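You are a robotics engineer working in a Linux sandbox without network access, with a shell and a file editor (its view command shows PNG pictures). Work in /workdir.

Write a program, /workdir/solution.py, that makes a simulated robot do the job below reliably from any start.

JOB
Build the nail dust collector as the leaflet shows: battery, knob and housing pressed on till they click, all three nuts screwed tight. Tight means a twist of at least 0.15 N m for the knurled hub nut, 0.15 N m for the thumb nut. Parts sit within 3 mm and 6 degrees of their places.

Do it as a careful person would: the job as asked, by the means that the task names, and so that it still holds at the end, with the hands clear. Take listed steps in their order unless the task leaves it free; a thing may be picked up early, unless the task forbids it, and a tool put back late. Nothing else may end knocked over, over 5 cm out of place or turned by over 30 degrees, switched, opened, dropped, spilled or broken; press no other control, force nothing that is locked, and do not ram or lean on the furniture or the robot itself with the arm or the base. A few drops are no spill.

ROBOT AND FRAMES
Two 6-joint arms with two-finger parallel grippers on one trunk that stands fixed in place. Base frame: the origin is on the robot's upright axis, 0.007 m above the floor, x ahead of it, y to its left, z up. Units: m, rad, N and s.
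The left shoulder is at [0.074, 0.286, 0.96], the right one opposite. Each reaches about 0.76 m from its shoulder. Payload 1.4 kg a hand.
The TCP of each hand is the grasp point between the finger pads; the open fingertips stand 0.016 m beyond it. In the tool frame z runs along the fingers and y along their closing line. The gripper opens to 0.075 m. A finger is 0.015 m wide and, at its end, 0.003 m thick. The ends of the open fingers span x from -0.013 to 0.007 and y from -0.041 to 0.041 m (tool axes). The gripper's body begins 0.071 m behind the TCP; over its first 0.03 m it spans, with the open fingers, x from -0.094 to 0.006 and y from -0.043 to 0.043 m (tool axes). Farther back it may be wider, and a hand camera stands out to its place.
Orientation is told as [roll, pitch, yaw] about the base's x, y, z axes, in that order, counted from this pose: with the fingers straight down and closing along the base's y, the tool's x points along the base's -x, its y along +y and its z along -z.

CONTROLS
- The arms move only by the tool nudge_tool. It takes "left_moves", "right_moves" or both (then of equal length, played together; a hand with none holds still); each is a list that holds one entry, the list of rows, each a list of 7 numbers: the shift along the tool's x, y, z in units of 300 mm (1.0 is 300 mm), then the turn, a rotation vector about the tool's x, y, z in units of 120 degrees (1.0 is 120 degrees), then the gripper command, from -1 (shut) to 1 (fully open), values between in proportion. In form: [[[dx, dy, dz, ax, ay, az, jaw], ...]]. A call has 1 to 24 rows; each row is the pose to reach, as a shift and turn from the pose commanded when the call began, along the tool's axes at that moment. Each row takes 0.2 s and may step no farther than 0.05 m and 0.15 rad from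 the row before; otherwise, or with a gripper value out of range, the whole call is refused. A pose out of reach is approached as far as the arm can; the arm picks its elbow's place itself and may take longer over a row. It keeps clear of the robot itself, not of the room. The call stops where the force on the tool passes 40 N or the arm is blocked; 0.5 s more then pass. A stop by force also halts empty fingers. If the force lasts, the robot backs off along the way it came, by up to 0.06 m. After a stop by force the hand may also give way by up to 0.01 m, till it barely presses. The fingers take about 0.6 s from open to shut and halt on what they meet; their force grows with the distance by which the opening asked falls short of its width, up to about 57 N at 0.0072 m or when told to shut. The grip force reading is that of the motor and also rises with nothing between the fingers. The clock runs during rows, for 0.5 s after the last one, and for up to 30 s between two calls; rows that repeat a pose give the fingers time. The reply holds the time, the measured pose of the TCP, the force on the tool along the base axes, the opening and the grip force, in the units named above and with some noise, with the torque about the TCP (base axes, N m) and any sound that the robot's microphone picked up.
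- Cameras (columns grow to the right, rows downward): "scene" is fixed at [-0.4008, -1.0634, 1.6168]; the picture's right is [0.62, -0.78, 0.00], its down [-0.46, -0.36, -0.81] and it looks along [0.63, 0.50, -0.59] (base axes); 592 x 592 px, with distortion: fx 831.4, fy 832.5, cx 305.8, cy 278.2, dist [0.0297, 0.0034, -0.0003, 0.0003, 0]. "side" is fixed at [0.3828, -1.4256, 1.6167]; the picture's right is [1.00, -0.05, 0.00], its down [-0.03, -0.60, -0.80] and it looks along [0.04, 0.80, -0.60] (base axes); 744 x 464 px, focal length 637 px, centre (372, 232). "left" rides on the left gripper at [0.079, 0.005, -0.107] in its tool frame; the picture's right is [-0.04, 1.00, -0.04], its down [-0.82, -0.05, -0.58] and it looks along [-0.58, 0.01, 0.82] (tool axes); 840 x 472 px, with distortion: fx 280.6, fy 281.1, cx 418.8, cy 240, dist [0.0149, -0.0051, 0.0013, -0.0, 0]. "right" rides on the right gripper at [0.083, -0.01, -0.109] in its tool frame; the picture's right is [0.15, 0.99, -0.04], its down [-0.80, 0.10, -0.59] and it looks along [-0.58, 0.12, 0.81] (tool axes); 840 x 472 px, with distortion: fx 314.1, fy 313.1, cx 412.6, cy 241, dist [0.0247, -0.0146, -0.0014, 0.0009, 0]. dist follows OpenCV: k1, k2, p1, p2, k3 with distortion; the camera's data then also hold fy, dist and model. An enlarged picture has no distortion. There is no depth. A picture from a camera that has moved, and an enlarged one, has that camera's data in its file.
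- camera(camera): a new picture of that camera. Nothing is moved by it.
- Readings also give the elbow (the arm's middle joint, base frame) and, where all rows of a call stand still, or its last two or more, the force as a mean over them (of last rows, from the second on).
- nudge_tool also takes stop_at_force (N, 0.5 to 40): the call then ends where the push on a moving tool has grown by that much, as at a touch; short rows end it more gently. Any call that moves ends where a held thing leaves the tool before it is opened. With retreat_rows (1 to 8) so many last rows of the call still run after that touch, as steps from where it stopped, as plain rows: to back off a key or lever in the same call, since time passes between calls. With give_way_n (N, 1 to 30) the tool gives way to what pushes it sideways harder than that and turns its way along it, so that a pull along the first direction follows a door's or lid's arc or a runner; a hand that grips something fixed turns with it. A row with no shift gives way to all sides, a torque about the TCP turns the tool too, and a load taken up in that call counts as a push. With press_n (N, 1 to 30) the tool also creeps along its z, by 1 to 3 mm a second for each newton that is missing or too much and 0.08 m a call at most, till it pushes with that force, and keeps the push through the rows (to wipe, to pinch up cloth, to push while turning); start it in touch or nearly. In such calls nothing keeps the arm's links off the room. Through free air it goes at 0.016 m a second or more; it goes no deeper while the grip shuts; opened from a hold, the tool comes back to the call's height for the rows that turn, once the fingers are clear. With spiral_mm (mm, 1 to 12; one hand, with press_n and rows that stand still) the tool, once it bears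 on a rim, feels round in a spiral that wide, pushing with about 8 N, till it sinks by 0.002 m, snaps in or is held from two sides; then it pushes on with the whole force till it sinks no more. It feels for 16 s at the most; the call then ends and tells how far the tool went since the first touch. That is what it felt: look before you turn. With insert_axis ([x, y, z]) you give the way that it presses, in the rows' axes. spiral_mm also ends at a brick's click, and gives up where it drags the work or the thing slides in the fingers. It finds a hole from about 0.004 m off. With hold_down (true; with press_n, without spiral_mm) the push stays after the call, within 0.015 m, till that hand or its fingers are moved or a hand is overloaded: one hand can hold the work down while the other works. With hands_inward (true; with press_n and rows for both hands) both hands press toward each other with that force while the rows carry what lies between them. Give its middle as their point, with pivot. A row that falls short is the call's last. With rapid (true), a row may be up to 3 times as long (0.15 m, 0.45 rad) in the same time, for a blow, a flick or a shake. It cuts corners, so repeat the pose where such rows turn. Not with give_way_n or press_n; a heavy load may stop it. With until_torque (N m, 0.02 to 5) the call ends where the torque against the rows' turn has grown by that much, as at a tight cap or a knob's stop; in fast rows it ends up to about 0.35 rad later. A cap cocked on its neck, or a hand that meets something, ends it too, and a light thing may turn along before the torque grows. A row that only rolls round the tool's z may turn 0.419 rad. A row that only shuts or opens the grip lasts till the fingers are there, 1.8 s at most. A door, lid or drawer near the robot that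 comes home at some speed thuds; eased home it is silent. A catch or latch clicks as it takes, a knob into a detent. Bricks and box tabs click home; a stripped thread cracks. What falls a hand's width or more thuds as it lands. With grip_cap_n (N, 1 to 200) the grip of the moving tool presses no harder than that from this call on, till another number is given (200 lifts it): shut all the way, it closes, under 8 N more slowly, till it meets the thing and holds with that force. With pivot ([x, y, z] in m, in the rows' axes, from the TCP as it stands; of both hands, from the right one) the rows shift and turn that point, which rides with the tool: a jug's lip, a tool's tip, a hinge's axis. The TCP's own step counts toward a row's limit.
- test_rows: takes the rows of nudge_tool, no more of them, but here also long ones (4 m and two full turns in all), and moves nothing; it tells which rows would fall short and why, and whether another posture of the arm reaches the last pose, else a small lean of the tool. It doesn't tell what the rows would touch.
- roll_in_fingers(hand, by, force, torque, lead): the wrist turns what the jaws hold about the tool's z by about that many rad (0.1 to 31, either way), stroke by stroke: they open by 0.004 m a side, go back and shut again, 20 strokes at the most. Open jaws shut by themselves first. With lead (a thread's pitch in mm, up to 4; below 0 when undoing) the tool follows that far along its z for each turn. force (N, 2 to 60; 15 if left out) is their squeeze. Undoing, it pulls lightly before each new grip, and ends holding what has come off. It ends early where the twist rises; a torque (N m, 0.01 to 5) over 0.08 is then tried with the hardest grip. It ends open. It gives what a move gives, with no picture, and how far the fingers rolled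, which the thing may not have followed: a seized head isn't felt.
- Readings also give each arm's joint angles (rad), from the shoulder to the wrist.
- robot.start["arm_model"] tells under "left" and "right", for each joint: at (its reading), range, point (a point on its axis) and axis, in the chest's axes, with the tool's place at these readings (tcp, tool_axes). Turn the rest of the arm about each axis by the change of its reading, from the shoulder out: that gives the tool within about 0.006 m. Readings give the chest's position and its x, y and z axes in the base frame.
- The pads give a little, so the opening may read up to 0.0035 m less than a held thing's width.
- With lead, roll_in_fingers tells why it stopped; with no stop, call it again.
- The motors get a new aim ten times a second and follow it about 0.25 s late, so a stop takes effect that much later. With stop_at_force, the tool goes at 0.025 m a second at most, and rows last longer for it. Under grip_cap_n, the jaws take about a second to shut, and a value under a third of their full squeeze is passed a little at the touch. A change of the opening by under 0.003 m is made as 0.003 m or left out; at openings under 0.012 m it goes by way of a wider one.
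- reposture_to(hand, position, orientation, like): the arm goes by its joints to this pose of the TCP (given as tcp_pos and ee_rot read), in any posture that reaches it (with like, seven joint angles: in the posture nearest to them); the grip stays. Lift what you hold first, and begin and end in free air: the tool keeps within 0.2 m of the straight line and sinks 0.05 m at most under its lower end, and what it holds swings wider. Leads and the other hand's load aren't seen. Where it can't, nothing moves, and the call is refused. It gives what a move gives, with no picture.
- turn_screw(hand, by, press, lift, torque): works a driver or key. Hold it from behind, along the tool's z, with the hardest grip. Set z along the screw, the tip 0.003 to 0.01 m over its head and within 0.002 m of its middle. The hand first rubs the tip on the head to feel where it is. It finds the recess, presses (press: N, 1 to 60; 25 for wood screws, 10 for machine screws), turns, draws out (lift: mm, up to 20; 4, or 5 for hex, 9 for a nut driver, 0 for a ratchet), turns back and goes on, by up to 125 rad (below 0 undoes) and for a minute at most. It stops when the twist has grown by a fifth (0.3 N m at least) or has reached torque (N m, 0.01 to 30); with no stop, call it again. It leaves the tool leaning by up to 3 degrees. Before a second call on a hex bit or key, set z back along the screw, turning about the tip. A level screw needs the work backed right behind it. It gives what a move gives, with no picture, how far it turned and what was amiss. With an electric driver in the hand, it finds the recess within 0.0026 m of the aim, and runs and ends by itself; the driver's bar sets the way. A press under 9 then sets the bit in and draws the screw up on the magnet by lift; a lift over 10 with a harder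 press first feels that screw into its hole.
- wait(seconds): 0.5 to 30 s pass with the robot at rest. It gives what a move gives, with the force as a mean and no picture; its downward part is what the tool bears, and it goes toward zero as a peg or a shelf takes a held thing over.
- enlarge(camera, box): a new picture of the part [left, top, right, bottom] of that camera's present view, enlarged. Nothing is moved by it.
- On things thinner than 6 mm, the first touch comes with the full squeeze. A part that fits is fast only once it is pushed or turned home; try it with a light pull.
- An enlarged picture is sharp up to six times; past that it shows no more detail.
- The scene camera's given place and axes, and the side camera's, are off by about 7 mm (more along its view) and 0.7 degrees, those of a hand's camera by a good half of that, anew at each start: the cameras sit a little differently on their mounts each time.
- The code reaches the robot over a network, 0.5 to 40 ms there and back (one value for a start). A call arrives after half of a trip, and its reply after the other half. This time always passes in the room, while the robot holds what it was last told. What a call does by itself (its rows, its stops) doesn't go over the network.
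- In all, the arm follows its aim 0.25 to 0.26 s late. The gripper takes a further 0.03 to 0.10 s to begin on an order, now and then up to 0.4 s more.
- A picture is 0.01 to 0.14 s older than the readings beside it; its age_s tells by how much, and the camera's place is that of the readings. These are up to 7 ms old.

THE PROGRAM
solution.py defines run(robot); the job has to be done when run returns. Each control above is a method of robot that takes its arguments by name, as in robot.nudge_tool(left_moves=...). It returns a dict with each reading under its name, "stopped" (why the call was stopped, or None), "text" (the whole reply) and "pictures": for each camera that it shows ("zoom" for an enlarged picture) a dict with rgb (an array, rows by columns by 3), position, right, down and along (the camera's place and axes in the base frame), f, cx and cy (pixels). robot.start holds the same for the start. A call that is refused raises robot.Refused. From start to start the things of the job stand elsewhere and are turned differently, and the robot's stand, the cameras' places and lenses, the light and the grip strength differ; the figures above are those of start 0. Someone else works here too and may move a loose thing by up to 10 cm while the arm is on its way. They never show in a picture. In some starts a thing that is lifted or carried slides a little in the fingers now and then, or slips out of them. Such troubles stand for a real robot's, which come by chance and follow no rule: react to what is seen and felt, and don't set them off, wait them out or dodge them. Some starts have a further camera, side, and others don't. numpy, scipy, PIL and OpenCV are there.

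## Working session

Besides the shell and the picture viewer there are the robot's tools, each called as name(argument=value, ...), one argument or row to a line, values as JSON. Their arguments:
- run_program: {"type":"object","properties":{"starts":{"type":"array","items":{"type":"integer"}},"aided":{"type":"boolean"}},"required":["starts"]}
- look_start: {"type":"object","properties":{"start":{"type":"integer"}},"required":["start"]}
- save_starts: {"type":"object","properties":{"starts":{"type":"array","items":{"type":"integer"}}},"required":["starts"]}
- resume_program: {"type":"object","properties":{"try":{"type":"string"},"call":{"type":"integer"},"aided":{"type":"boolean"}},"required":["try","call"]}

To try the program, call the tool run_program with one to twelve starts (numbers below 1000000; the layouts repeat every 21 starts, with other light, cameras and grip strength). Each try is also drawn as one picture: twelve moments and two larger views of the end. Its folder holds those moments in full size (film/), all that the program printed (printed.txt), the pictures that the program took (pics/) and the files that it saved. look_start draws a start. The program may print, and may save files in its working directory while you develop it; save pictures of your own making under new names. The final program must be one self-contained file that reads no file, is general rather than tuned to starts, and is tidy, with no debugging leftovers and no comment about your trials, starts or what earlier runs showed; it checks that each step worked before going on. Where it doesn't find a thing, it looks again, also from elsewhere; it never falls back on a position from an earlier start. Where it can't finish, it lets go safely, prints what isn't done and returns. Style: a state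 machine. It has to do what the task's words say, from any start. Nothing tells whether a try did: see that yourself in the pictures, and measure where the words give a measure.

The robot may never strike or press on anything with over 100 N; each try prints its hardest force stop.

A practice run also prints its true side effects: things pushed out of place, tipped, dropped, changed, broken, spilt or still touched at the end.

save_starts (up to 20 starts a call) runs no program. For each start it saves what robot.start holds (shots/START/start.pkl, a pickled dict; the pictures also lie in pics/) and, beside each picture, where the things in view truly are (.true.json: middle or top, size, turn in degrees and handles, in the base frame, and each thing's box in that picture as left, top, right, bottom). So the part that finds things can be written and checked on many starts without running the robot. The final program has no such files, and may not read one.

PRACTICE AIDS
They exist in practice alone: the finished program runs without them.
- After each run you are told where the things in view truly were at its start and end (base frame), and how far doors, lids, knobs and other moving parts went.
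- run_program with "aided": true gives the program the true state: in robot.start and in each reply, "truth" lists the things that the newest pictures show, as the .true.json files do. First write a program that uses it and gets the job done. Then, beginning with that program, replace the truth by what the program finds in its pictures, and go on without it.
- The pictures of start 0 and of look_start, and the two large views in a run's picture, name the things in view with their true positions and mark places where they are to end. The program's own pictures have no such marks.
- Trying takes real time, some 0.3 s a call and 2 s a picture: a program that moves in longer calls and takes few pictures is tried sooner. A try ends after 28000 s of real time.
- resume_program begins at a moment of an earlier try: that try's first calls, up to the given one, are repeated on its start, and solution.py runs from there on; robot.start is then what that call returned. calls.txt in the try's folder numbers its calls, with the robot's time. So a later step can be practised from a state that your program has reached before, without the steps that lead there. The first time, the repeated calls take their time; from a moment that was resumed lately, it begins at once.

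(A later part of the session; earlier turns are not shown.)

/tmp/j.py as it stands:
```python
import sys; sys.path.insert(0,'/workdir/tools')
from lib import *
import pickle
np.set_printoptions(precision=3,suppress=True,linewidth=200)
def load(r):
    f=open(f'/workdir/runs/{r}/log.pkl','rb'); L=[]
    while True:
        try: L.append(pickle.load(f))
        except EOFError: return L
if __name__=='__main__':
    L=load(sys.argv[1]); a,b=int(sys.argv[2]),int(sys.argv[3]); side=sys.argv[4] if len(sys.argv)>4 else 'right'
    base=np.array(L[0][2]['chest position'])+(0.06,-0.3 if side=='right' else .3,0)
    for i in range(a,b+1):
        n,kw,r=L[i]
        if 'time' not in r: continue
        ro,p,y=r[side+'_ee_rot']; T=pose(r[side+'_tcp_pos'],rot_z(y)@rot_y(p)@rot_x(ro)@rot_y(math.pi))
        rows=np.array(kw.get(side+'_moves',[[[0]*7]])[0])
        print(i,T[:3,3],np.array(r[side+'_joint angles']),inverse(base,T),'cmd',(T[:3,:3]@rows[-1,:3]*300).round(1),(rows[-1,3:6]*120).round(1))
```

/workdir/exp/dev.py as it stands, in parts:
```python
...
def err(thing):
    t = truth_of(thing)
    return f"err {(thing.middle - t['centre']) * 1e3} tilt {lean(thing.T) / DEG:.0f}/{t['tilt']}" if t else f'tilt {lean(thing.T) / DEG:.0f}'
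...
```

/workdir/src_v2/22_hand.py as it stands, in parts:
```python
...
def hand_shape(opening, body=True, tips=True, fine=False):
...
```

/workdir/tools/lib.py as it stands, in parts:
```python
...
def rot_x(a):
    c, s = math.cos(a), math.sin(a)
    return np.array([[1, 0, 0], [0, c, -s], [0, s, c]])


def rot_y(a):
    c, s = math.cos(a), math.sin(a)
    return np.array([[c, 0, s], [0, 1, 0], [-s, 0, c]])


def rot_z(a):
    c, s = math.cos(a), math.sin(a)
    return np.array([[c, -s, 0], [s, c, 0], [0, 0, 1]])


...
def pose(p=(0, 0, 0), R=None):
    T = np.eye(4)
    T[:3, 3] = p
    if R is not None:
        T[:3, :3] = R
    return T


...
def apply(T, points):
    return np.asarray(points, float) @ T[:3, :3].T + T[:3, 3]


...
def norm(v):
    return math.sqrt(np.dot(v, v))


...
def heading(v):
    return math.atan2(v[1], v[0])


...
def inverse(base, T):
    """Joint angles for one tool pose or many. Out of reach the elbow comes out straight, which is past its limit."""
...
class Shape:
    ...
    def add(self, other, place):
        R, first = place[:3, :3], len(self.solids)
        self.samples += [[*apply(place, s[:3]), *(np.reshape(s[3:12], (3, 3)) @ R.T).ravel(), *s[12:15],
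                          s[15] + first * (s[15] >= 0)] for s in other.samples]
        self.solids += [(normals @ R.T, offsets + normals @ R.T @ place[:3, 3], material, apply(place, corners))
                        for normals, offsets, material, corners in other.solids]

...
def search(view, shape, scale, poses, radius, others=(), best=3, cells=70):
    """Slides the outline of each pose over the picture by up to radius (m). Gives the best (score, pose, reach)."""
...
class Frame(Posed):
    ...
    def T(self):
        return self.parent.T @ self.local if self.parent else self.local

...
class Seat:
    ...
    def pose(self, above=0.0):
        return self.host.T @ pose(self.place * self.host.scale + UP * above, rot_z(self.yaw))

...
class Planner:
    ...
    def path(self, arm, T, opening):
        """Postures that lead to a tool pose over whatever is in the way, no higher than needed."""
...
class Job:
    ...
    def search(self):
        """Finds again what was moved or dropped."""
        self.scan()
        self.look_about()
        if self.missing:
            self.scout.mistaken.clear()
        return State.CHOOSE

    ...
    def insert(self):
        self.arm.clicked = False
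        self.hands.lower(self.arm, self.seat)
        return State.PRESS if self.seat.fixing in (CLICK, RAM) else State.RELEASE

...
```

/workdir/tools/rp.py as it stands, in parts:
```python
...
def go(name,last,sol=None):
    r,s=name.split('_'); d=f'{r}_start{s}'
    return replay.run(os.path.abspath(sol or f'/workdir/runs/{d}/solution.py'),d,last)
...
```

View /tmp/m.png

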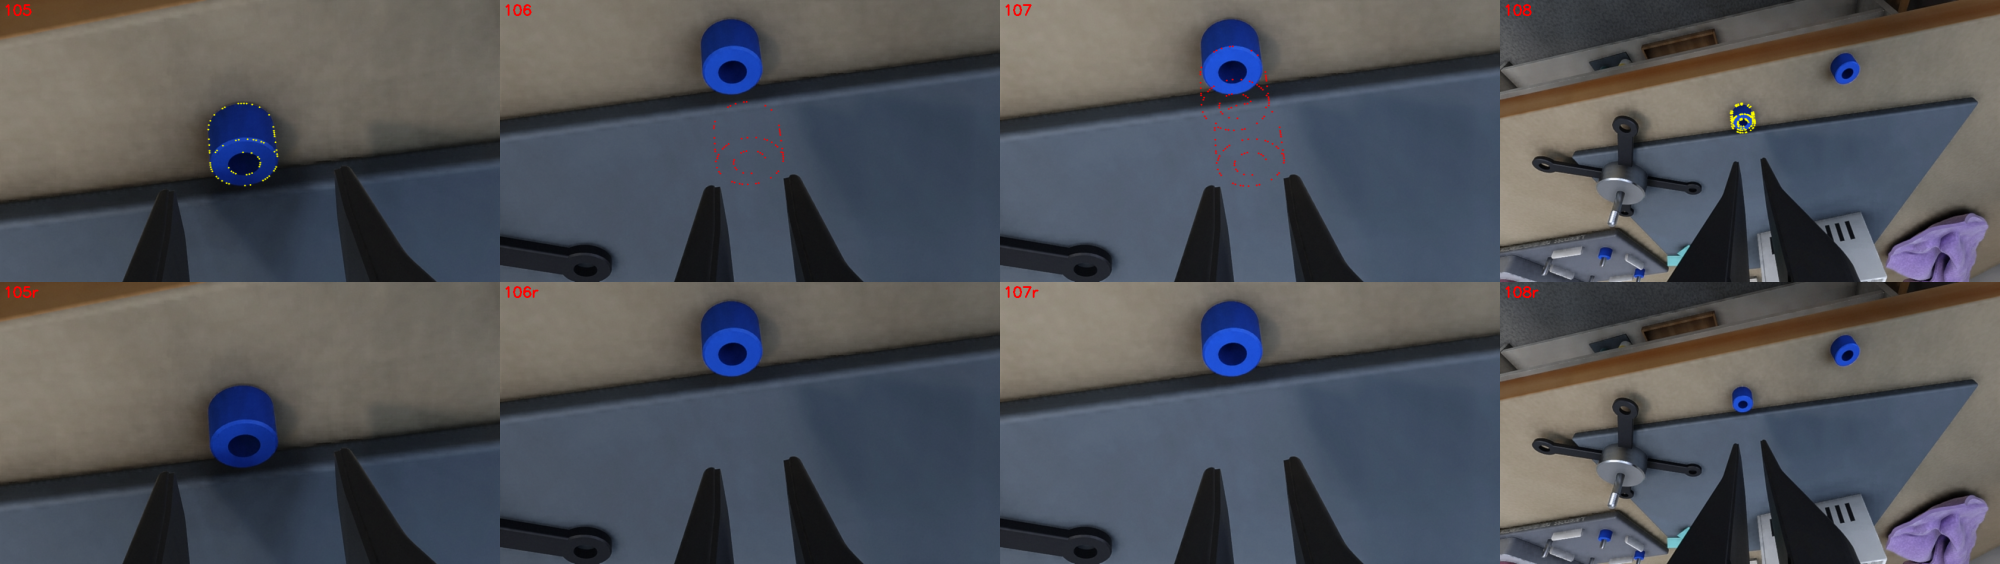

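```bash
cd /workdir && cat src/22_hand.py && cat > /tmp/tk.py <<'E'
import sys,glob,re; sys.path.insert(0,'/tmp')
from j import *
rows_=[]
for f in sorted(glob.glob('/workdir/runs/0[12][0-9]_start*/log.pkl')):
    d=f.split('/')[3]
    if d<'017': continue
    L=load(d)
    for i,(n,kw,r) in enumerate(L):
        if n!='nudge_tool': continue
        side='left' if 'left_moves' in kw else 'right'
        base=np.array(L[0][2]['chest position'])+(0.06,-0.3 if side=='right' else .3,0)
        ro,p,y=r[side+'_ee_rot']; T=pose(r[side+'_tcp_pos'],rot_z(y)@rot_y(p)@rot_x(ro)@rot_y(math.pi))
        c=apply(T,hand_shape(round(r[side+'_gripper_width']*1e3)).corners); k=np.maximum(c[:,0]-.16,c[:,2]-base[2]).argmin()
        msg=[v for k_,v in r.items() if 'out of reach' in k_]
        rows_.append((max(c[k,0]-.16,c[k,2]-base[2]),d,i,side,T[:3,3],c[k],inverse(base,T),msg[0][:230] if msg else ''))
seen=set()
for x in sorted(rows_,key=lambda x:x[0]):
    if (x[0]<.035 or x[-1]) and (x[1],x[3],x[-1][7:60],round(x[0],2)) not in seen:
        seen.add((x[1],x[3],x[-1][7:60],round(x[0],2))); print('%.3f'%x[0],*x[1:])
E
python /tmp/tk.py | cut -c1-330 | head -40
```

```text
# ---------------------------------------------------------------- the hand, in mm in the tool frame

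# Sections of a finger: z, front x, back x, and its inner and outer face counted from the opening.
FINGER = [(16.2, 6.3, -2.6, 0.6, 1.9), (14.7, 7.0, -5.5, 0.0, 2.8), (-10.5, 6.5, -27.7, 0.6, 7.6),
          (-16.5, 6.9, -33.0, 1.1, 9.5), (-47.2, 6.9, -66.0, 3.5, 22.4), (-53.6, 8.3, -87.7, 2.7, 23.7)]
PINCH = np.array([0.0, 0.0, 10 * MM])
FULL_OPENING = 0.075


@functools.lru_cache(maxsize=None)
def hand_shape(opening, body=True, tips=True, fine=False):
    s = Shape(1.0, creases=False)
    for k in (-1, 1):
        rings = [[(x, k * (opening / 2 + y), z) for x, y in ((f, i), (f, o), (b, i + 0.6 * (o - i)), (b, i))]
                 for z, f, b, i, o in FINGER[0 if tips else 3:]]
        for j, (low, high) in enumerate(zip(rings[1:], rings)):
            s.spacing = (1.2 if j else 0.25) if fine else 12
            s.prism(low, high, BLACK, edges="z" if j else "zt")
    if body:
        s.spacing = 30
        s.box((-94, 8), (-62, 62), (-101, -60), BLACK)
        s.box((-78, -10), (-34, 34), (-200, -101), BLACK)
        s.box((-10, 80), (-8, 8), (-125, -100), BLACK, edges="x")
        s.box((-16, 16), (-20, 20), (-16, 16), BLACK, place=pose((81, 0, -108), rot_y(-35 * DEG)))
    return s.done()
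-0.056 020_start129 232 right [ 0.208 -0.388  0.822] [ 0.104 -0.385  0.887] [-0.493 -0.246  2.695  0.465 -0.032 -0.295] 
-0.053 018_start128 94 right [ 0.276 -0.547  0.785] [ 0.107 -0.522  0.895] [-1.208  0.421  2.512 -0.258 -0.961 -1.046] 
-0.041 018_start128 89 right [ 0.272 -0.546  0.806] [ 0.119 -0.535  0.812] [-1.206  0.307  2.5   -0.114 -0.925 -1.047] 
-0.034 019_start1016 304 right [ 0.209 -0.644  0.774] [ 0.126 -0.546  0.859] [-1.136  0.581  1.931  0.378  0.014 -0.155] 
-0.029 020_start129 94 right [ 0.22  -0.382  0.867] [ 0.124 -0.339  0.931] [-0.434 -0.334  2.546  0.698 -0.018 -0.231] row 11 (row 11: the arm would meet the robot's body; short by 0.009 m and 0.017 rad)
-0.028 020_start129 97 right [ 0.227 -0.38   0.867] [ 0.131 -0.339  0.932] [-0.406 -0.299  2.522  0.695 -0.015 -0.22 ] 
-0.020 019_start1016 300 right [ 0.209 -0.643  0.805] [ 0.14  -0.533  0.887] [-1.136  0.498  1.917  0.463  0.048 -0.022] 
-0.015 020_start144 109 right [ 0.199 -0.451  0.797] [ 0.145 -0.445  0.912] [-0.259  0.124  2.741  0.279  0.957  1.496] row 1 (row 1: the arm would meet the robot's body; short by 0.004 m and 0.0 rad)
-0.015 018_start139 98 right [ 0.332 -0.467  0.769] [ 0.145 -0.543  0.85 ] [-1.042  0.704  2.299  0.138 -0.805  1.504] 
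-0.015 020_start144 111 right [ 0.199 -0.451  0.797] [ 0.145 -0.445  0.912] [-0.259  0.125  2.74   0.281  0.957  1.498] 
-0.015 020_start144 113 right [ 0.2   -0.451  0.794] [ 0.145 -0.445  0.91 ] [-0.258  0.141  2.741  0.265  0.958  1.498] 
-0.015 018_start139 97 right [ 0.332 -0.467  0.769] [ 0.145 -0.543  0.85 ] [-1.041  0.704  2.297  0.143 -0.805  1.502] 
-0.015 020_start144 116 right [ 0.2   -0.452  0.791] [ 0.145 -0.445  0.907] [-0.262  0.156  2.745  0.24   0.957  1.493] row 1 (row 1: the arm would meet the robot's body; short by 0.003 m and 0.0 rad)
-0.013 020_start144 107 right [ 0.2   -0.45   0.803] [ 0.147 -0.444  0.919] [-0.253  0.102  2.719  0.346  0.954  1.507] row 5 (row 5: the arm would meet the robot's body; short by 0.004 m and 0.035 rad)
-0.006 020_start129 230 right [ 0.211 -0.377  0.882] [ 0.154 -0.35   0.942] [ 0.145 -0.201  2.538  0.956  0.366 -1.217] 
-0.003 021_start162 227 left [0.286 0.264 0.833] [0.157 0.275 0.916] [-0.187 -0.043  2.475  0.471 -0.094 -0.214] 
-0.002 019_start1013 392 right [ 0.279 -0.529  0.842] [ 0.158 -0.448  0.892] [-0.811  0.067  2.373  0.21  -0.025 -0.081] 
-0.001 020_start129 160 right [ 0.213 -0.38   0.873] [ 0.159 -0.345  0.931] [ 0.199 -0.054  2.53   0.914  0.457 -1.102] 
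0.000 021_start162 218 left [0.288 0.262 0.769] [0.16  0.276 0.853] [-0.191  0.198  2.569  0.141 -0.087 -0.197] row 1 (row 1: the arm would meet the robot's body; short by 0.009 m and 0.0 rad)
0.001 021_start162 216 left [0.289 0.262 0.769] [0.161 0.276 0.853] [-0.19   0.199  2.567  0.143 -0.087 -0.197] row 2 (row 2: the arm would meet the robot's body; short by 0.007 m and 0.0 rad)
0.002 020_start144 131 right [ 0.21  -0.45   0.877] [ 0.162 -0.388  0.914] [-0.249 -0.154  2.539  0.773  0.941  1.437] 
0.003 021_start150 301 left [ 0.308 -0.323  0.833] [ 0.163 -0.256  0.959] [-1.287  1.252  0.672  0.371 -0.516 -0.499] 
0.003 021_start150 92 right [ 0.219 -0.388  0.821] [ 0.162 -0.402  0.963] [-0.396  0.42   2.154  0.951  0.064 -0.215] 
0.003 021_start155 395 right [ 0.22  -0.568  0.802] [ 0.163 -0.58   0.867] [-1.056  0.621  1.774  0.87   0.032  0.287] 
0.004 019_start130 88 right [ 0.287 -0.014  0.79 ] [ 0.164 -0.047  0.875] [0.914 0.559 1.888 0.52  0.141 0.434] 
0.006 019_start130 86 right [ 0.285 -0.015  0.825] [ 0.166 -0.05   0.914] [0.915 0.507 1.808 0.685 0.133 0.405] 
0.006 021_start150 296 left [ 0.303 -0.319  0.843] [ 0.166 -0.251  0.829] [-1.289  1.229  0.662  0.428 -0.501 -0.5  ] 
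0.007 021_start155 404 right [ 0.22  -0.572  0.775] [ 0.167 -0.596  0.839] [-1.026  0.695  1.777  0.79   0.057  0.11 ] 
0.008 020_start129 166 right [ 0.225 -0.381  0.82 ] [ 0.168 -0.355  0.88 ] [ 0.117  0.059  2.627  0.597  0.374 -1.261] 
0.008 018_start139 88 right [ 0.335 -0.46   0.828] [ 0.168 -0.545  0.938] [-0.96   0.395  2.289  0.383 -0.637  1.364] 
0.009 021_start150 97 right [ 0.22  -0.387  0.772] [ 0.169 -0.405  0.916] [-0.391  0.612  2.142  0.819  0.058 -0.223] 
0.010 021_start167 960 right [ 0.276 -0.466  0.792] [ 0.17  -0.421  0.894] [-0.643  0.342  2.223  0.479 -0.002 -0.073] 
0.010 021_start162 313 left [0.297 0.262 0.802] [0.17  0.273 0.887] [-0.178  0.11   2.474  0.335 -0.082 -0.213] 
0.012 019_start1016 297 right [ 0.289 -0.569  0.855] [ 0.172 -0.542  0.952] [-0.79   0.376  1.876  0.701  0.031 -0.504] 
0.012 018_start128 85 right [ 0.234 -0.52   0.771] [ 0.172 -0.536  0.911] [-0.686  0.693  1.898  0.809  0.211 -0.624] 
0.012 021_start149 100 right [ 0.236 -0.518  0.772] [ 0.172 -0.518  0.912] [-0.649  0.649  1.971  0.719  0.275 -0.557] 
0.014 020_start133 60 right [ 0.293 -0.653  0.811] [ 0.174 -0.636  0.907] [-0.943  0.712  1.525  0.805 -0.106 -0.988] 
0.015 021_start162 294 left [0.298 0.262 0.892] [0.172 0.236 0.975] [-0.179 -0.113  2.271  0.749 -0.079 -0.192] 
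0.016 020_start133 67 right [ 0.293 -0.652  0.88 ] [ 0.174 -0.635  0.976] [-0.94   0.625  1.384  1.034 -0.105 -0.985] 
0.016 021_start155 397 right [ 0.223 -0.577  0.804] [ 0.176 -0.611  0.868] [-1.017  0.763  1.566  1.058  0.057  0.054] 
```

```bash
cd /workdir && ./lg 021_150 270 422 'STATE|SETB|damper|CALL' | cut -c1-150 | grep -v 'exam.*NO' | tail -45;  ./lg 021_150 0 422 'exam.*damper ok' | head -4; ./lg 021_150 300 320 'damper'; python tools/show.py 021_start150 4 500 143 148 150 224 143r 148r 150r 224r
```

```text
270 p130  sight l damper NO 0.65 sh 0.70 su 2 [0. 0. 0. 0. 0. 0.] err [1.7 11.1 -4.4] tilt 1/1 
270 p130  held damper ok 0.58/0.67 err [1.7 11.1 -4.4] tilt 1/1 
272 p131  sight l damper NO 0.65 sh 0.69 su 2 [0. 0. 0. 0. 0. 0.] err [0.9 11.1 -3.6] tilt 1/1 
272 p131  held damper ok 0.58/0.67 err [0.9 11.1 -3.6] tilt 1/1 
274 p132  sight l damper NO 0.67 sh 0.69 su 2 [0. 0. 0. 0. 0. 0.] err [1.6 11.6 -3.6] tilt 0/2 
274 p132  held damper ok 0.60/0.67 err [1.6 11.6 -3.6] tilt 0/2 
276 p133  sight l damper NO 0.67 sh 0.68 su 1 [0. 0. 0. 0. 0. 0.] err [1.4 11.7 -4.7] tilt 1/2 
276 p133  held damper ok 0.57/0.67 err [1.4 11.7 -4.7] tilt 1/2 
278 p134  held damper ok 0.65/0.67 err [1.1 11.8 -4.1] tilt 1/2 
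278 p134  STATE release damper 
282 p135  sight l damper ok 0.73 sh 0.65 su 1 [0.7 -0.3 1.5 -2.3 -34.2 1.2] err [0.1 11.9 -4.] tilt 2/0 
282 p135  STATE check damper 
282 p135  STATE choose damper scale 0.948 cpu 46 real 465 
282 p135  STATE approach damper housing left cost 11.6 [325. -345.] r 0.52 tilt 46 w 8 
286 p137  STATE grasp damper 
294 p140  STATE carry damper housing left cost 8.0 [325. -360.] r 0.51 tilt 49 w 7 
296 p140  STATE set_down damper 
305 p142  STATE choose damper scale 0.948 cpu 50 real 507 
305 p142  STATE approach damper damper left cost 10.0 [357.1 30.6] r 0.60 tilt 40 w 13 
307 p143  SETBACK approach the damper is not where it was expected 
307 p143  STATE recover damper 
311 p143  STATE search damper 
317 p149  exam side damper ok 0.54 sh 1.00 [663.2 431.7 749.] err [14.2 318.6 -0.8] tilt 25/90 
317 p149  STATE choose damper scale 0.948 cpu 51 real 520 
317 p149  STATE approach damper damper left cost 10.7 [385. -225.] r 0.61 tilt 30 w 13 
319 p150  SETBACK approach the damper is not where it was expected 
319 p150  STATE recover damper 
323 p150  STATE search damper 
399 p215  STATE choose damper scale 0.948 cpu 64 real 599 
399 p215  SETBACK choose no damper is in sight and in reach 
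399 p215  STATE recover damper 
403 p215  STATE search damper 
408 p220  exam scene damper ok 0.74 sh 1.00 [634. 124. 747.2] err [-7.4 15.5 -2.1] tilt 89/90 
408 p220  STATE choose damper scale 0.948 cpu 65 real 606 
408 p220  STATE approach damper damper left cost 23.7 [352.4 25.5] r 0.60 tilt 29 w 13 
410 p221  exam left damper ok 0.70 sh 1.00 [638.6 128.5 743.9] err [8.1 28.6 -0.8] tilt 87/90 
412 p222  sight l damper ok 0.87 sh 0.66 su 30 [15.9 -6.5 -3.7 4.1 13.7 9.3] err [-2.8 25.4 -4.] tilt 87/90 
414 p223  sight l damper ok 0.97 sh 0.45 su 34 [10.2 -5.2 -8.2 -122.2 -39.4 104.3] err [-16.2 24.5 -4.] tilt 90/90 
416 p224  sight l damper ok 0.91 sh 0.53 su 13 [-3.9 -2.8 6.7 75.6 -33.8 -51.7] err [-10. 20.8 -7.1] tilt 91/90 
416 p224  SETBACK approach no way to go on with this part 
416 p224  STATE recover damper 
420 p224  STATE choose damper scale 0.949 cpu 67 real 623 
420 p224  SETBACK choose no damper is in sight and in reach 
420 p224  STATE finish damper scale 0.949 cpu 77 real 633 
26 p24  exam left damper ok 0.92 sh 1.00 [363.3 337.1 755.8] err [0.3 3.6 -4.6] tilt 1/0 
27 p25  exam left damper ok 0.93 sh 1.00 [402.3 323.6 754.7] err [1.1 3.7 -5.] tilt 1/0 
28 p26  exam scene damper ok 0.95 sh 1.00 [416. 400. 754.5] err [1.6 9.7 -0.6] tilt 0/0 
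29 p27  exam scene damper ok 0.72 sh 1.00 [632.9 109.9 754.5] err [3.6 9.7 -0.6] tilt 90/90 
305 p142  STATE choose damper scale 0.948 cpu 50 real 507 
305 p142  STATE approach damper damper left cost 10.0 [357.1 30.6] r 0.60 tilt 40 w 13 
307 p143  exam left damper NO 0.48 sh 1.00 [636.8 127.7 744.] 
307 p143  SETBACK approach the damper is not where it was expected 
307 p143  STATE recover damper 
311 p143  STATE search damper 
316 p148  exam right damper NO 0.74 sh 0.93 [449.1 -33.3 763.7] 
317 p149  exam side damper ok 0.54 sh 1.00 [663.2 431.7 749.] err [14.2 318.6 -0.8] tilt 25/90 
317 p149  STATE choose damper scale 0.948 cpu 51 real 520 
317 p149  STATE approach damper damper left cost 10.7 [385. -225.] r 0.61 tilt 30 w 13 
319 p150  exam left damper NO 0.13 sh 1.00 [660.2 431.6 745.2] 
319 p150  SETBACK approach the damper is not where it was expected 
319 p150  STATE recover damper 
```

View /tmp/m.png

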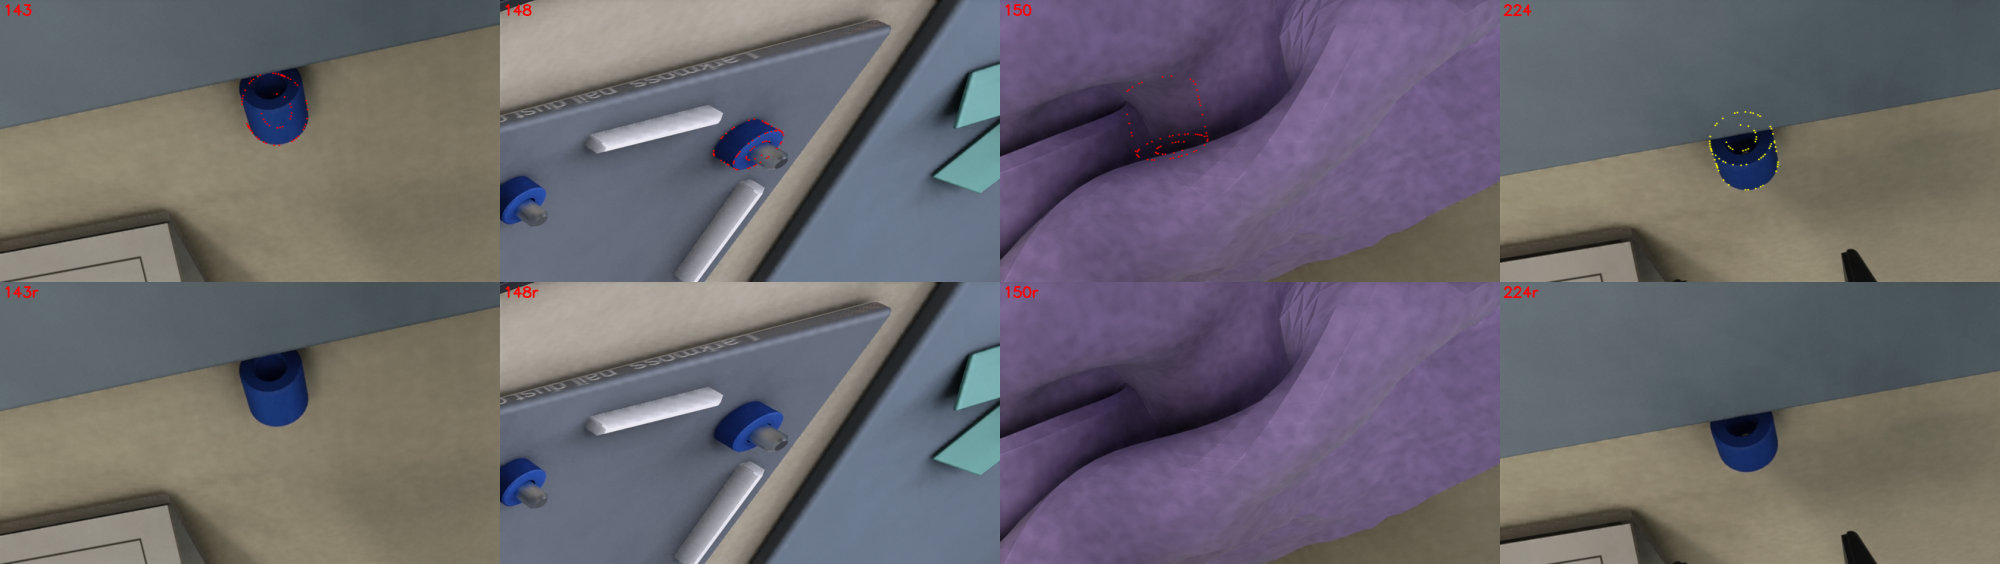

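```bash
cd /workdir && python /tmp/j.py 021_start150 404 418 left; ./lg 021_150 408 418; cat tools/rp.py tools/replay.py; python tools/show.py 021_start150 4 500 220 221 222 223
```

```text
409 [0.644 0.104 0.846] [0.321 1.232 0.    0.487 0.836 1.569 0.023] [-0.322  1.223  0.506  0.824  0.001 -0.024] cmd [ 408.5 -207.9  -90.1] [  2.7 -14.3   5.7]
411 [0.661 0.113 0.809] [0.305 1.086 0.    1.002 0.298 1.6   0.061] [-0.305  1.085  1.002  0.298 -0.03  -0.062] cmd [ 21.5  10.3 -33.5] [-2.  -9.8 -3. ]
413 [0.645 0.112 0.803] [0.314 1.033 0.    1.122 0.246 1.6   0.065] [-0.315  1.034  1.121  0.246 -0.031 -0.065] cmd [-15.6  -2.1  -6.5] [0.4 0.8 0.3]
415 [0.634 0.109 0.805] [0.325 1.035 0.    1.084 0.339 1.6   0.073] [-0.324  1.034  1.084  0.339 -0.03  -0.074] cmd [-10.8  -2.8   1.1] [ 0.2  3.3 -0. ]
417 [0.634 0.109 0.805] [0.325 1.035 0.    1.084 0.339 1.6   0.073] [-0.324  1.034  1.084  0.339 -0.03  -0.074] cmd [0. 0. 0.] [0 0 0]
418 [0.634 0.109 0.805] [0.323 1.035 0.    1.082 0.34  1.6   0.073] [-0.323  1.034  1.083  0.34  -0.03  -0.073] cmd [-0.4  0.5  0.9] [-0.2 -0.   0.2]
408 p220  exam scene damper ok 0.74 sh 1.00 [634. 124. 747.2] err [-7.4 15.5 -2.1] tilt 89/90 
408 p220  STATE choose damper scale 0.948 cpu 65 real 606 
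408 p220  STATE approach damper damper left cost 23.7 [352.4 25.5] r 0.60 tilt 29 w 13 
409 p220  mv l 15 F [-2.3 1.0 -0.6] w 29.4 0.1 z 0.8464 
410 p221  exam left damper ok 0.70 sh 1.00 [638.6 128.5 743.9] err [8.1 28.6 -0.8] tilt 87/90 
411 p221  mv l 5 F [1.1 0.5 0.3] w 29.4 0.0 z 0.8094 
412 p222  sight l damper ok 0.87 sh 0.66 su 30 [15.9 -6.5 -3.7 4.1 13.7 9.3] err [-2.8 25.4 -4.] tilt 87/90 
413 p222  mv l 5 F [-5.4 1.8 0.9] w 29.4 0.1 z 0.8028 
414 p223  sight l damper ok 0.97 sh 0.45 su 34 [10.2 -5.2 -8.2 -122.2 -39.4 104.3] err [-16.2 24.5 -4.] tilt 90/90 
415 p223  mv l 5 F [-2.6 1.2 0.5] w 29.4 0.1 z 0.8047 
416 p224  sight l damper ok 0.91 sh 0.53 su 13 [-3.9 -2.8 6.7 75.6 -33.8 -51.7] err [-10. 20.8 -7.1] tilt 91/90 
416 p224  SETBACK approach no way to go on with this part 
416 p224  STATE recover damper 
417 p224  mv r 0 F [0.3 0.2 0.3] w 74.9 0.0 z 1.0541 
418 p224  mv l 2 F [-1.3 1.0 -0.2] w 29.4 0.1 z 0.8051 
"""rp.py RUN_START last_call [solution]: replays and draws the believed world to /tmp/m.png; importable"""
import sys,os; sys.path.insert(0,'/workdir/tools')
import replay,cv2,top,numpy as np
def go(name,last,sol=None):
    r,s=name.split('_'); d=f'{r}_start{s}'
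    return replay.run(os.path.abspath(sol or f'/workdir/runs/{d}/solution.py'),d,last)
if __name__=='__main__':
    S=go(sys.argv[1],int(sys.argv[2]),*sys.argv[3:]); J=S.JOB; w=J.world
    cv2.imwrite('/tmp/m.png',top.top(w,[J.move.thing.body(J.move.goal)] if J.move.arm else []))
    for b in w.boards: print(b.T[:3,3]*1e3,b.half*2,S.heading(b.T[:3,0])/S.DEG)
    print([(t['centre'],t['size'],t['yaw']) for t in S.REC.start.get('truth') or [] if 'board' in t['name']])
"""replay.py solution_file run_dir last_call: dumps every sight's inputs to /tmp/sights/run.pkl"""
import sys,os,pickle,cv2,importlib.util; sys.path.insert(0,'/workdir/tools'); import rlog
def run(sol,d,last,hook=None):
    spec=importlib.util.spec_from_file_location('sol',sol); S=importlib.util.module_from_spec(spec); spec.loader.exec_module(S)
    L=rlog.load(d)
    def full(r):
        r=dict(r); r['pictures']={k:dict(p,rgb=cv2.imread(p['file'])[...,::-1]) for k,p in r['pictures'].items()}
        for p in r['pictures'].values(): p.pop('read')
        return r
    class R:
        start=full(L[0][2]); Refused=RuntimeError; i=0
        def __getattr__(s,name):
            def f(**kw):
                R.i+=1
                if R.i>min(last,len(L)-1) or L[R.i][0]!=name: print('stop at',R.i); raise S.Quit
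                return full(L[R.i][2])
            return f
    os.makedirs('/tmp/rp/'+d,exist_ok=True); os.chdir('/tmp/rp/'+d)
    if hook: hook(S)
    S.run(R()); return S
if __name__=='__main__':
    out=[]
    def hook(S):
        @S.wrapm(S.World,'sight')
        def _(f,self,camera,view,thing,*a):
            e,_,c=self.expect(camera,thing); names={id(t.shape):t.name for t in self.things}; back=S.inv(camera.T)
            others=[(names[id(s)],sc,back@T) for s,sc,T in self.bodies([thing]) if id(s) in names]+[((round(a.width*1e3),a.camera is not camera),1.,back@a.T) for a in self.arms]
            ok=f(self,camera,view,thing,*a)
            if thing.fit: out.append(dict(p=S.REC.pics,name=thing.name,scale=thing.scale,e=e,c=c,others=others,held=thing.parent is camera.parent,ok=ok,score=thing.fit.score,truth=S.truth_of(thing),cam=camera.T))
            return ok
    run(os.path.abspath(sys.argv[1]),sys.argv[2],int(sys.argv[3]),hook); os.makedirs('/tmp/sights',exist_ok=True); pickle.dump(out,open(f'/tmp/sights/{sys.argv[2]}.pkl','wb'))
```

View /tmp/m.png

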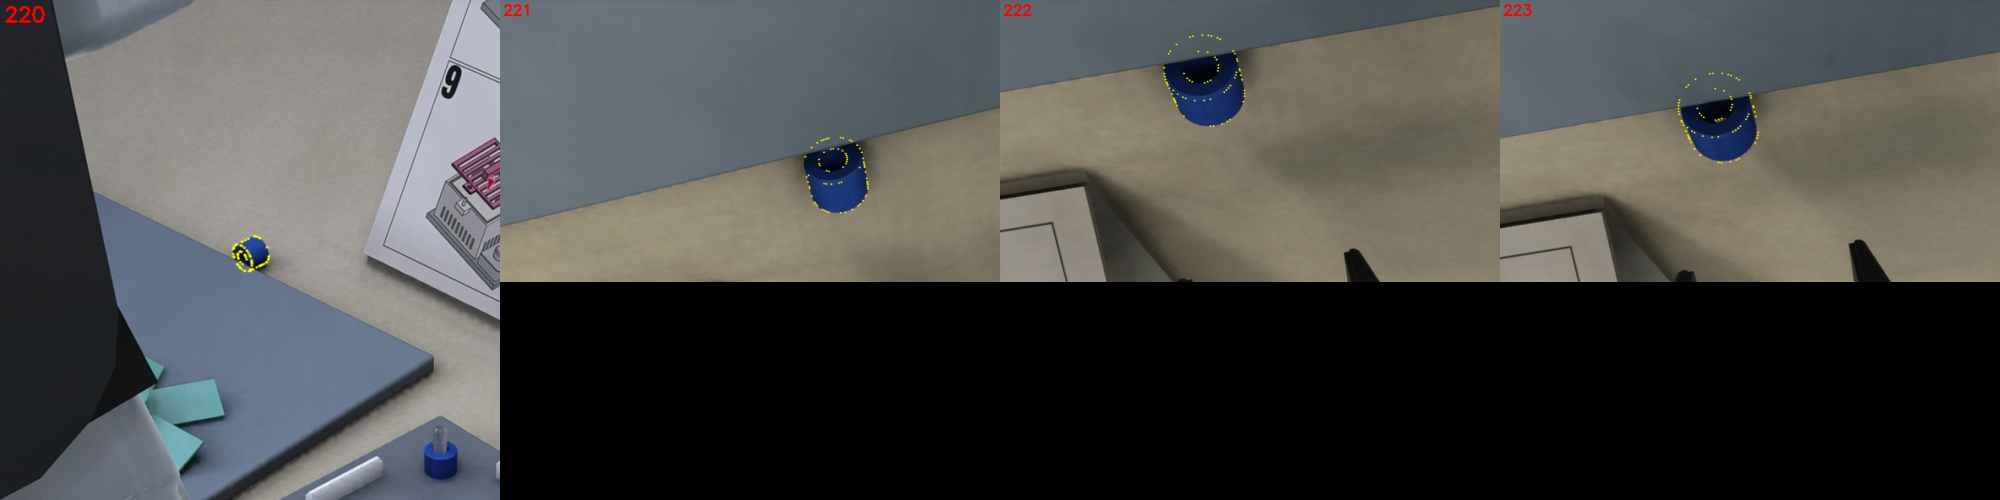

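```bash
cd /workdir && cat > /tmp/ex.py <<'E'
import glob,re,collections,sys
import numpy as np
R=collections.defaultdict(list); SU=[]
for f in sorted(glob.glob('/workdir/runs/0[12][0-9]_start*/my.txt')):
    if f<'/workdir/runs/017' : continue
    st=None
    for l in open(f):
        if 'STATE' in l: st=l.split('STATE ')[1].split()[0]
        m=re.search(r'exam (\w+) ([a-z ]+) (ok|NO) ([\d.]+) sh ([\d.]+) \[(.*?)\]( err \[(.*?)\] tilt (\d+)/(\d+))?',l)
        if m:
            e=np.linalg.norm([float(x) for x in m[8].split()]) if m[8] else None
            if m[3]=='ok' and e is not None:
                R[m[2],st=='approach',e<35].append(float(m[4]))
                if e>=35 or abs(int(m[9])-int(m[10]))>15 and abs(int(m[9])+int(m[10])-180)>15: print('BAD',f[14:26],l.strip()[:140])
            if m[3]=='NO' and st not in('survey','search'): print('NO ',f[14:26],l.strip()[:120])
        m=re.search(r'sight . ([a-z ]+) ok ([\d.]+) sh ([\d.]+) su (\d+)',l)
        if m and st in('approach','grasp'): SU.append((m[1],int(m[4])))
for k in sorted(R): print(k,len(R[k]),np.sort(R[k])[:5],np.median(R[k]))
for n in set(n for n,_ in SU): print(n,np.percentile([s for m,s in SU if m==n],[50,90,97,100]))
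E
python /tmp/ex.py
```

```text
BAD 017_start139 [9 p7 4s]     exam right impeller ok 0.70 sh 0.66 [563.2 -42.6 730.8] err [-45.5   9.   -0.3] tilt 2/0
BAD 018_start130 [9 p7 5s]     exam left impeller ok 0.78 sh 0.65 [533.3  -3.4 757. ] err [ 40.5 -18.1  -5.4] tilt 2/0
BAD 018_start132 [9 p7 4s]     exam left impeller ok 0.79 sh 0.71 [668.5  52.6 782.3] err [ 43.9 -13.8 -14.4] tilt 2/0
BAD 018_start139 [9 p7 4s]     exam right impeller ok 0.70 sh 0.68 [556.8 -46.7 735.5] err [-45.3   8.2  -0.3] tilt 2/0
BAD 018_start139 [216 p105 192s]     exam right damper ok 0.62 sh 1.00 [ 381.6 -107.4  740.4] err [-2.7  6.1 -1.8] tilt 28/90
BAD 018_start139 [248 p114 236s]     exam left damper ok 0.60 sh 1.00 [ 382.7 -113.8  738. ] err [-7.2 12.1 -3. ] tilt 1/90
NO  018_start139 [252 p116 244s]     exam right damper NO 0.09 sh 0.77 [ 379.8 -100.9  736. ]
NO  019_start101 [390 p156 456s]     exam right thumb nut NO 0.34 sh 0.92 [ 284.3 -533.7  759.4]
BAD 019_start130 [9 p7 5s]     exam scene impeller ok 0.77 sh 0.74 [477.2  44.6 706.9] err [-18.7  27.  -15.8] tilt 1/0
BAD 019_start132 [9 p7 4s]     exam left impeller ok 0.80 sh 0.71 [668.5  52.7 782.3] err [ 44.4 -13.5 -14.6] tilt 2/0
BAD 019_start139 [9 p7 4s]     exam right impeller ok 0.70 sh 0.68 [556.8 -46.7 735.5] err [-45.4   8.2  -0.2] tilt 2/0
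BAD 020_start127 [309 p139 296s]     exam side damper ok 0.68 sh 1.00 [ 448.3 -145.1  763.5] err [ 3.4  1.9 -4.2] tilt 34/90
NO  020_start127 [442 p187 470s]     exam right damper NO 0.15 sh 0.98 [412.7 102.1 761.1]
NO  020_start129 [95 p61 79s]     exam right battery NO 0.28 sh 0.78 [ 215.2 -377.3  761.3]
NO  020_start129 [164 p110 134s]     exam right battery NO 0.46 sh 0.67 [ 222.7 -381.4  756.9]
NO  020_start129 [234 p160 192s]     exam right battery NO 0.17 sh 0.79 [ 214.  -379.7  760.4]
NO  020_start133 [63 p42 53s]     exam right chassis NO 0.45 sh 0.55 [ 327.1 -585.6  761.3]
BAD 020_start133 [116 p82 122s]     exam right chassis ok 0.55 sh 0.35 [ 566.  -375.7  756.7] err [245.4 212.6 726.9] tilt 7/0
BAD 020_start133 [138 p94 146s]     exam right chassis ok 0.57 sh 0.33 [ 751.6 -271.6  776.2] err [434.2 327.9 754.9] tilt 10/0
NO  020_start144 [246 p67 247s]     exam right battery NO 0.46 sh 0.73 [ 406.1 -281.3  757.6]
BAD 021_start149 [9 p7 5s]     exam right impeller ok 0.70 sh 0.72 [633.2 -44.5 758.4] err [34.9  2.3 -9.2] tilt 2/0
BAD 021_start150 [23 p21 5s]     exam side battery ok 0.63 sh 0.98 [ 208.  -379.7  756.1] err [ 37.3 -18.7  28.7] tilt 96/89
BAD 021_start150 [31 p29 5s]     exam left thumb nut ok 0.68 sh 1.00 [ 322.3 -101.3  756. ] err [-87.5 210.3  68.9] tilt 44/0
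NO  021_start150 [307 p143 302s]     exam left damper NO 0.48 sh 1.00 [636.8 127.7 744. ]
BAD 021_start150 [317 p149 308s]     exam side damper ok 0.54 sh 1.00 [663.2 431.7 749. ] err [ 14.2 318.6  -0.8] tilt 25/90
NO  021_start150 [319 p150 312s]     exam left damper NO 0.13 sh 1.00 [660.2 431.6 745.2]
NO  021_start154 [120 p59 117s]     exam right knob NO 0.12 sh 0.80 [ 382.5 -243.   742.5]
BAD 021_start164 [9 p7 4s]     exam right impeller ok 0.70 sh 0.71 [668.7  30.  731.7] err [ 31.9   8.  -13.6] tilt 0/0
NO  021_start165 [340 p143 309s]     exam right battery NO 0.50 sh 0.92 [ 526.6 -328.4  774.1]
('battery', False, np.False_) 1 [0.63] 0.63
('battery', False, np.True_) 45 [0.54 0.59 0.59 0.59 0.62] 0.79
('battery', True, np.True_) 48 [0.53 0.53 0.54 0.55 0.57] 0.84
('chassis', False, np.False_) 2 [0.55 0.57] 0.56
('chassis', False, np.True_) 30 [0.57 0.61 0.62 0.68 0.68] 0.705
('damper', False, np.False_) 1 [0.54] 0.54
('damper', False, np.True_) 151 [0.62 0.68 0.72 0.74 0.79] 0.94
('damper', True, np.True_) 125 [0.6  0.66 0.7  0.76 0.79] 0.92
('filter', False, np.True_) 30 [0.61 0.62 0.8  0.86 0.86] 0.89
('grille', False, np.True_) 30 [0.58 0.61 0.63 0.66 0.67] 0.775
('grille', True, np.True_) 1 [0.75] 0.75
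('housing', False, np.True_) 30 [0.78 0.78 0.82 0.82 0.82] 0.86
('hub nut', False, np.True_) 30 [0.76 0.77 0.77 0.78 0.78] 0.835
('hub nut', True, np.True_) 10 [0.69 0.7  0.73 0.74 0.75] 0.755
('impeller', False, np.False_) 9 [0.7 0.7 0.7 0.7 0.7] 0.7
('impeller', False, np.True_) 21 [0.63 0.67 0.69 0.7  0.7 ] 0.73
('knob', False, np.True_) 31 [0.6  0.66 0.67 0.68 0.68] 0.77
('knob', True, np.True_) 26 [0.65 0.65 0.69 0.71 0.72] 0.765
('motor', False, np.True_) 30 [0.72 0.73 0.79 0.81 0.81] 0.83
('thumb nut', False, np.False_) 1 [0.68] 0.68
('thumb nut', False, np.True_) 60 [0.74 0.74 0.74 0.77 0.77] 0.88
('thumb nut', True, np.True_) 24 [0.69 0.76 0.77 0.79 0.79] 0.815
grille [ 1.  3.  7. 21.]
housing [ 1.    5.1  10.33 20.  ]
battery [ 1.   10.   22.26 37.  ]
damper [ 2.    9.   19.28 54.  ]
filter [0. 1. 2. 3.]
impeller [ 1.    6.6  24.52 40.  ]
knob [0.   1.   2.78 9.  ]
hub nut [1.   2.   2.04 3.  ]
chassis [ 0.    2.2   4.12 10.  ]
thumb nut [1.   3.   4.75 6.  ]
motor [ 0.5   2.7   6.43 12.  ]
```

```bash
cd /workdir && cat tools/show.py src/40_belief.py; python - <<'E'
import sys; sys.path.insert(0,'/workdir/tools')
import rp,numpy as np
S=rp.go('021_150',306); w=S.JOB.world
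print(w.left.faults*1e3,w.right.faults*1e3)
for t in w.things:
    if t.known and t.scaled: print(t.name,t.middle*1e3,S.err(t))
for b in w.boards: print(b.T[:3,3]*1e3,b.half*2,S.heading(b.T[:3,0])/S.DEG)
print([(t['centre'],t['size'],t['yaw']) for t in S.REC.start.get('truth') or [] if 'board' in t['name']])
E
```

```text
"""show.py run cols width pic... ; pic numbers are the p-numbers of my.txt; suffix r = raw"""
import sys; sys.path.insert(0,'/workdir/tools')
from lib import *; import rlog,pickle,os; from mont import mont
def pics(d):
    L=rlog.load(d); return [None]+[p for _,_,r in L[1:] for p in r['pictures'].values()]
def fits(d):
    F=[];f=open(f'/workdir/runs/{d}/fits.pkl','rb')
    while 1:
        try:F.append(pickle.load(f))
        except Exception:return F
def view(p,gain=1.):
    p=dict(p); p['rgb']=cv2.imread(p['file'])[...,::-1]; return View(p)
KIND={k.name:k for k in KIT}
def overlay(im,v,shape,sc,T,col,others=()):
    for u in Outline(v,shape,sc,T,others,500 if shape.extent>.03 else 70).uv: cv2.circle(im,tuple((u*16).astype(int).tolist()),14,col,-1,cv2.LINE_AA,4)
if __name__=='__main__':
    if os.path.exists('/tmp/m.png'): os.remove('/tmp/m.png')
    d=sys.argv[1]; P=pics(d); F=fits(d); ims=[]
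    for a in sys.argv[4:]:
        if '_' in a: d=a; P=pics(d); F=fits(d); continue
        n=int(a.rstrip('r')); v=view(P[n]); im=cv2.imread(P[n]['file'])
        for k,name,sc,T,score,ok,*_ in F:
            if k==n and a[-1]!='r': overlay(im,v,KIND[name].shape,sc,T,(0,255,255) if ok else (0,0,255))
        cv2.putText(im,a,(5,25),0,.8,(0,0,255),2); ims.append(im)
    mont(ims,int(sys.argv[2]),'/tmp/m.png',int(sys.argv[3]))


# ---------------------------------------------------------------- what is believed about all poses

class Belief:
    """One error-state Kalman filter for the arms' faults, the cameras' mounts, the kit's size and all poses."""
    SIZE = 200

    def __init__(self):
        self.P = np.zeros((self.SIZE, self.SIZE))
        self.members, self.used, self.scale = [], 0, 1.0
        self.states = self.enlist(self, [0.05])

    def enlist(self, member, sigmas):
        states = self.used + np.arange(len(sigmas))
        self.P[states, states] = np.square(sigmas)
        self.members.append(member)
        self.used += len(sigmas)
        return states

    def correct(self, change):
        self.scale *= math.exp(change[0])

    def update(self, H, information, residual, pull=0.0):
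        """residual() is what was measured less what is believed."""
        PH = self.P @ H.T
        gain = PH @ np.linalg.inv(np.eye(len(H)) + information @ H @ PH)
        done = np.zeros(self.SIZE)
        for _ in range(2):
            change = gain @ (information @ (residual() + H @ done) + pull) - done
            done += change
            for member in self.members:
                member.correct(change[member.states])
        self.P -= gain @ information @ PH.T
        self.P = (self.P + self.P.T) / 2


class Posed:
    """Something with a pose T, and a jacobian that tells how the filter's state nudges it."""
    scaled = False

    def seen_from(self, other):
        return inv(other.T) @ self.T

    def jacobian_from(self, other):
        T = other.T
        return twice(T[:3, :3].T) @ (self.jacobian() - lever(self.T[:3, 3] - T[:3, 3]) @ other.jacobian())


class Frame(Posed):
    """An uncertain pose that rides on a parent, or stands in the base frame."""

    def __init__(self, belief, parent, local, sigmas):
        self.belief, self.parent, self.local = belief, parent, local
        self.states = belief.enlist(self, sigmas)

    @property
    def T(self):
        return self.parent.T @ self.local if self.parent else self.local

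    def correct(self, change):
        self.local = nudged(self.local, change)

    def jacobian(self):
        J, R = np.zeros((6, Belief.SIZE)), np.eye(3)
        if self.parent:
            R = self.parent.T[:3, :3]
            J = lever(R @ self.local[:3, 3]) @ self.parent.jacobian()
        J[:, self.states] = twice(R)
        return J

    def attach(self, parent):
        H, P = self.jacobian_from(parent), self.belief.P
        self.local, self.parent = self.seen_from(parent), parent
        P[self.states] = H @ P
        P[:, self.states] = P @ H.T

    def loosen(self, sigmas, about=None):
        """It may have moved by so much, along its parent's axes and about a point in its parent's frame."""
        L = np.eye(6) if about is None else lever(self.local[:3, 3] - about)
        self.belief.P[np.ix_(self.states, self.states)] += L @ np.diag(sigmas ** 2) @ L.T

    def put(self, parent, T, sigmas):
        self.parent, self.local = parent, inv(parent.T) @ T
        self.belief.P[self.states] = self.belief.P[:, self.states] = 0.0
        self.loosen(sigmas)

    def pin(self, local, sigmas):
        """Takes it as measured that the frame has this pose on its parent."""
        self.belief.update(self.jacobian_from(self.parent), np.diag(sigmas ** -2.0), lambda: gap(local, self.local))


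def camera_pose(picture):
    U, _, V = np.linalg.svd(np.array([picture["right"], picture["down"], picture["along"]]).T)
    return pose(picture["position"], U @ V)


class Camera(Frame):
    def __init__(self, belief, name, picture, arm=None):
        self.name, self.whole = name, View(picture)
        self.given = inv(arm.reading) @ camera_pose(picture) if arm else camera_pose(picture)
        super().__init__(belief, arm, self.given, spread(5, 0.4) if arm else spread(9, 0.7))
stop at 307
quit
[ 31.8  10.8 -18.2  56.9 -25.9  -9.2   0.    0.1   0.    0.   -0.    0.    0.5   5.3   2.9] [ 15.3  -6.5  -0.1 -20.6 -16.3  64.2   0.    0.    0.    0.    0.    0.    0.8   1.3  12.7]
impeller [494.8  95.8 753.7] err [-7.2 12.8 -3.3] tilt 0/0
grille [ 465.6 -488.5  752.6] err [ 4.6 11.5 -4.4] tilt 1/0
filter [321.8 -63.2 749.2] err [-4.2  9.8 -2.8] tilt 0/0
motor [370.5 155.8 767.2] err [-8.5 10.8 -3.8] tilt 0/0
chassis [485.2 -87.3 757.5] err [-1.8 13.7 -3.5] tilt 1/0
housing [ 323.9 -358.6  790.8] err [ 5.9  8.4 -0.2] tilt 0/0
battery [ 492.3 -156.   774.4] err [-0.7 13.  -3.6] tilt 1/1
knob [ 435.3 -140.4  776.3] err [-0.7 12.6 -3.7] tilt 1/0
hub nut [ 386.  -279.1  751.7] err [-1.  10.9 -2.3] tilt 0/0
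damper [636.8 127.7 744. ] err [-9.2 14.7 -2. ] tilt 89/90
damper [445.2 -88.2 752.2] err [-1.8 12.8 -4.8] tilt 1/0
damper [465.6 -15.  751.9] err [-2.4 13.  -5.1] tilt 0/0
damper [538.5 -35.3 751.4] err [-2.5 14.7 -5.6] tilt 0/0
thumb nut [279.3 -27.9 817.3] err [-93.7 210.1  62.3] tilt 43/0
thumb nut [ 284.7 -540.4  745.1] err [ 3.7  9.6 -0.9] tilt 0/0
[ 379.  -349.7  737.7] 0.3009765990300919 -10.494899064466408
[476.  185.  737.7] 0.30564641064079495 -10.663790360133016
[([0.491, 0.177, 0.744], [0.308, 0.308, 0.009], -100.0)]
```

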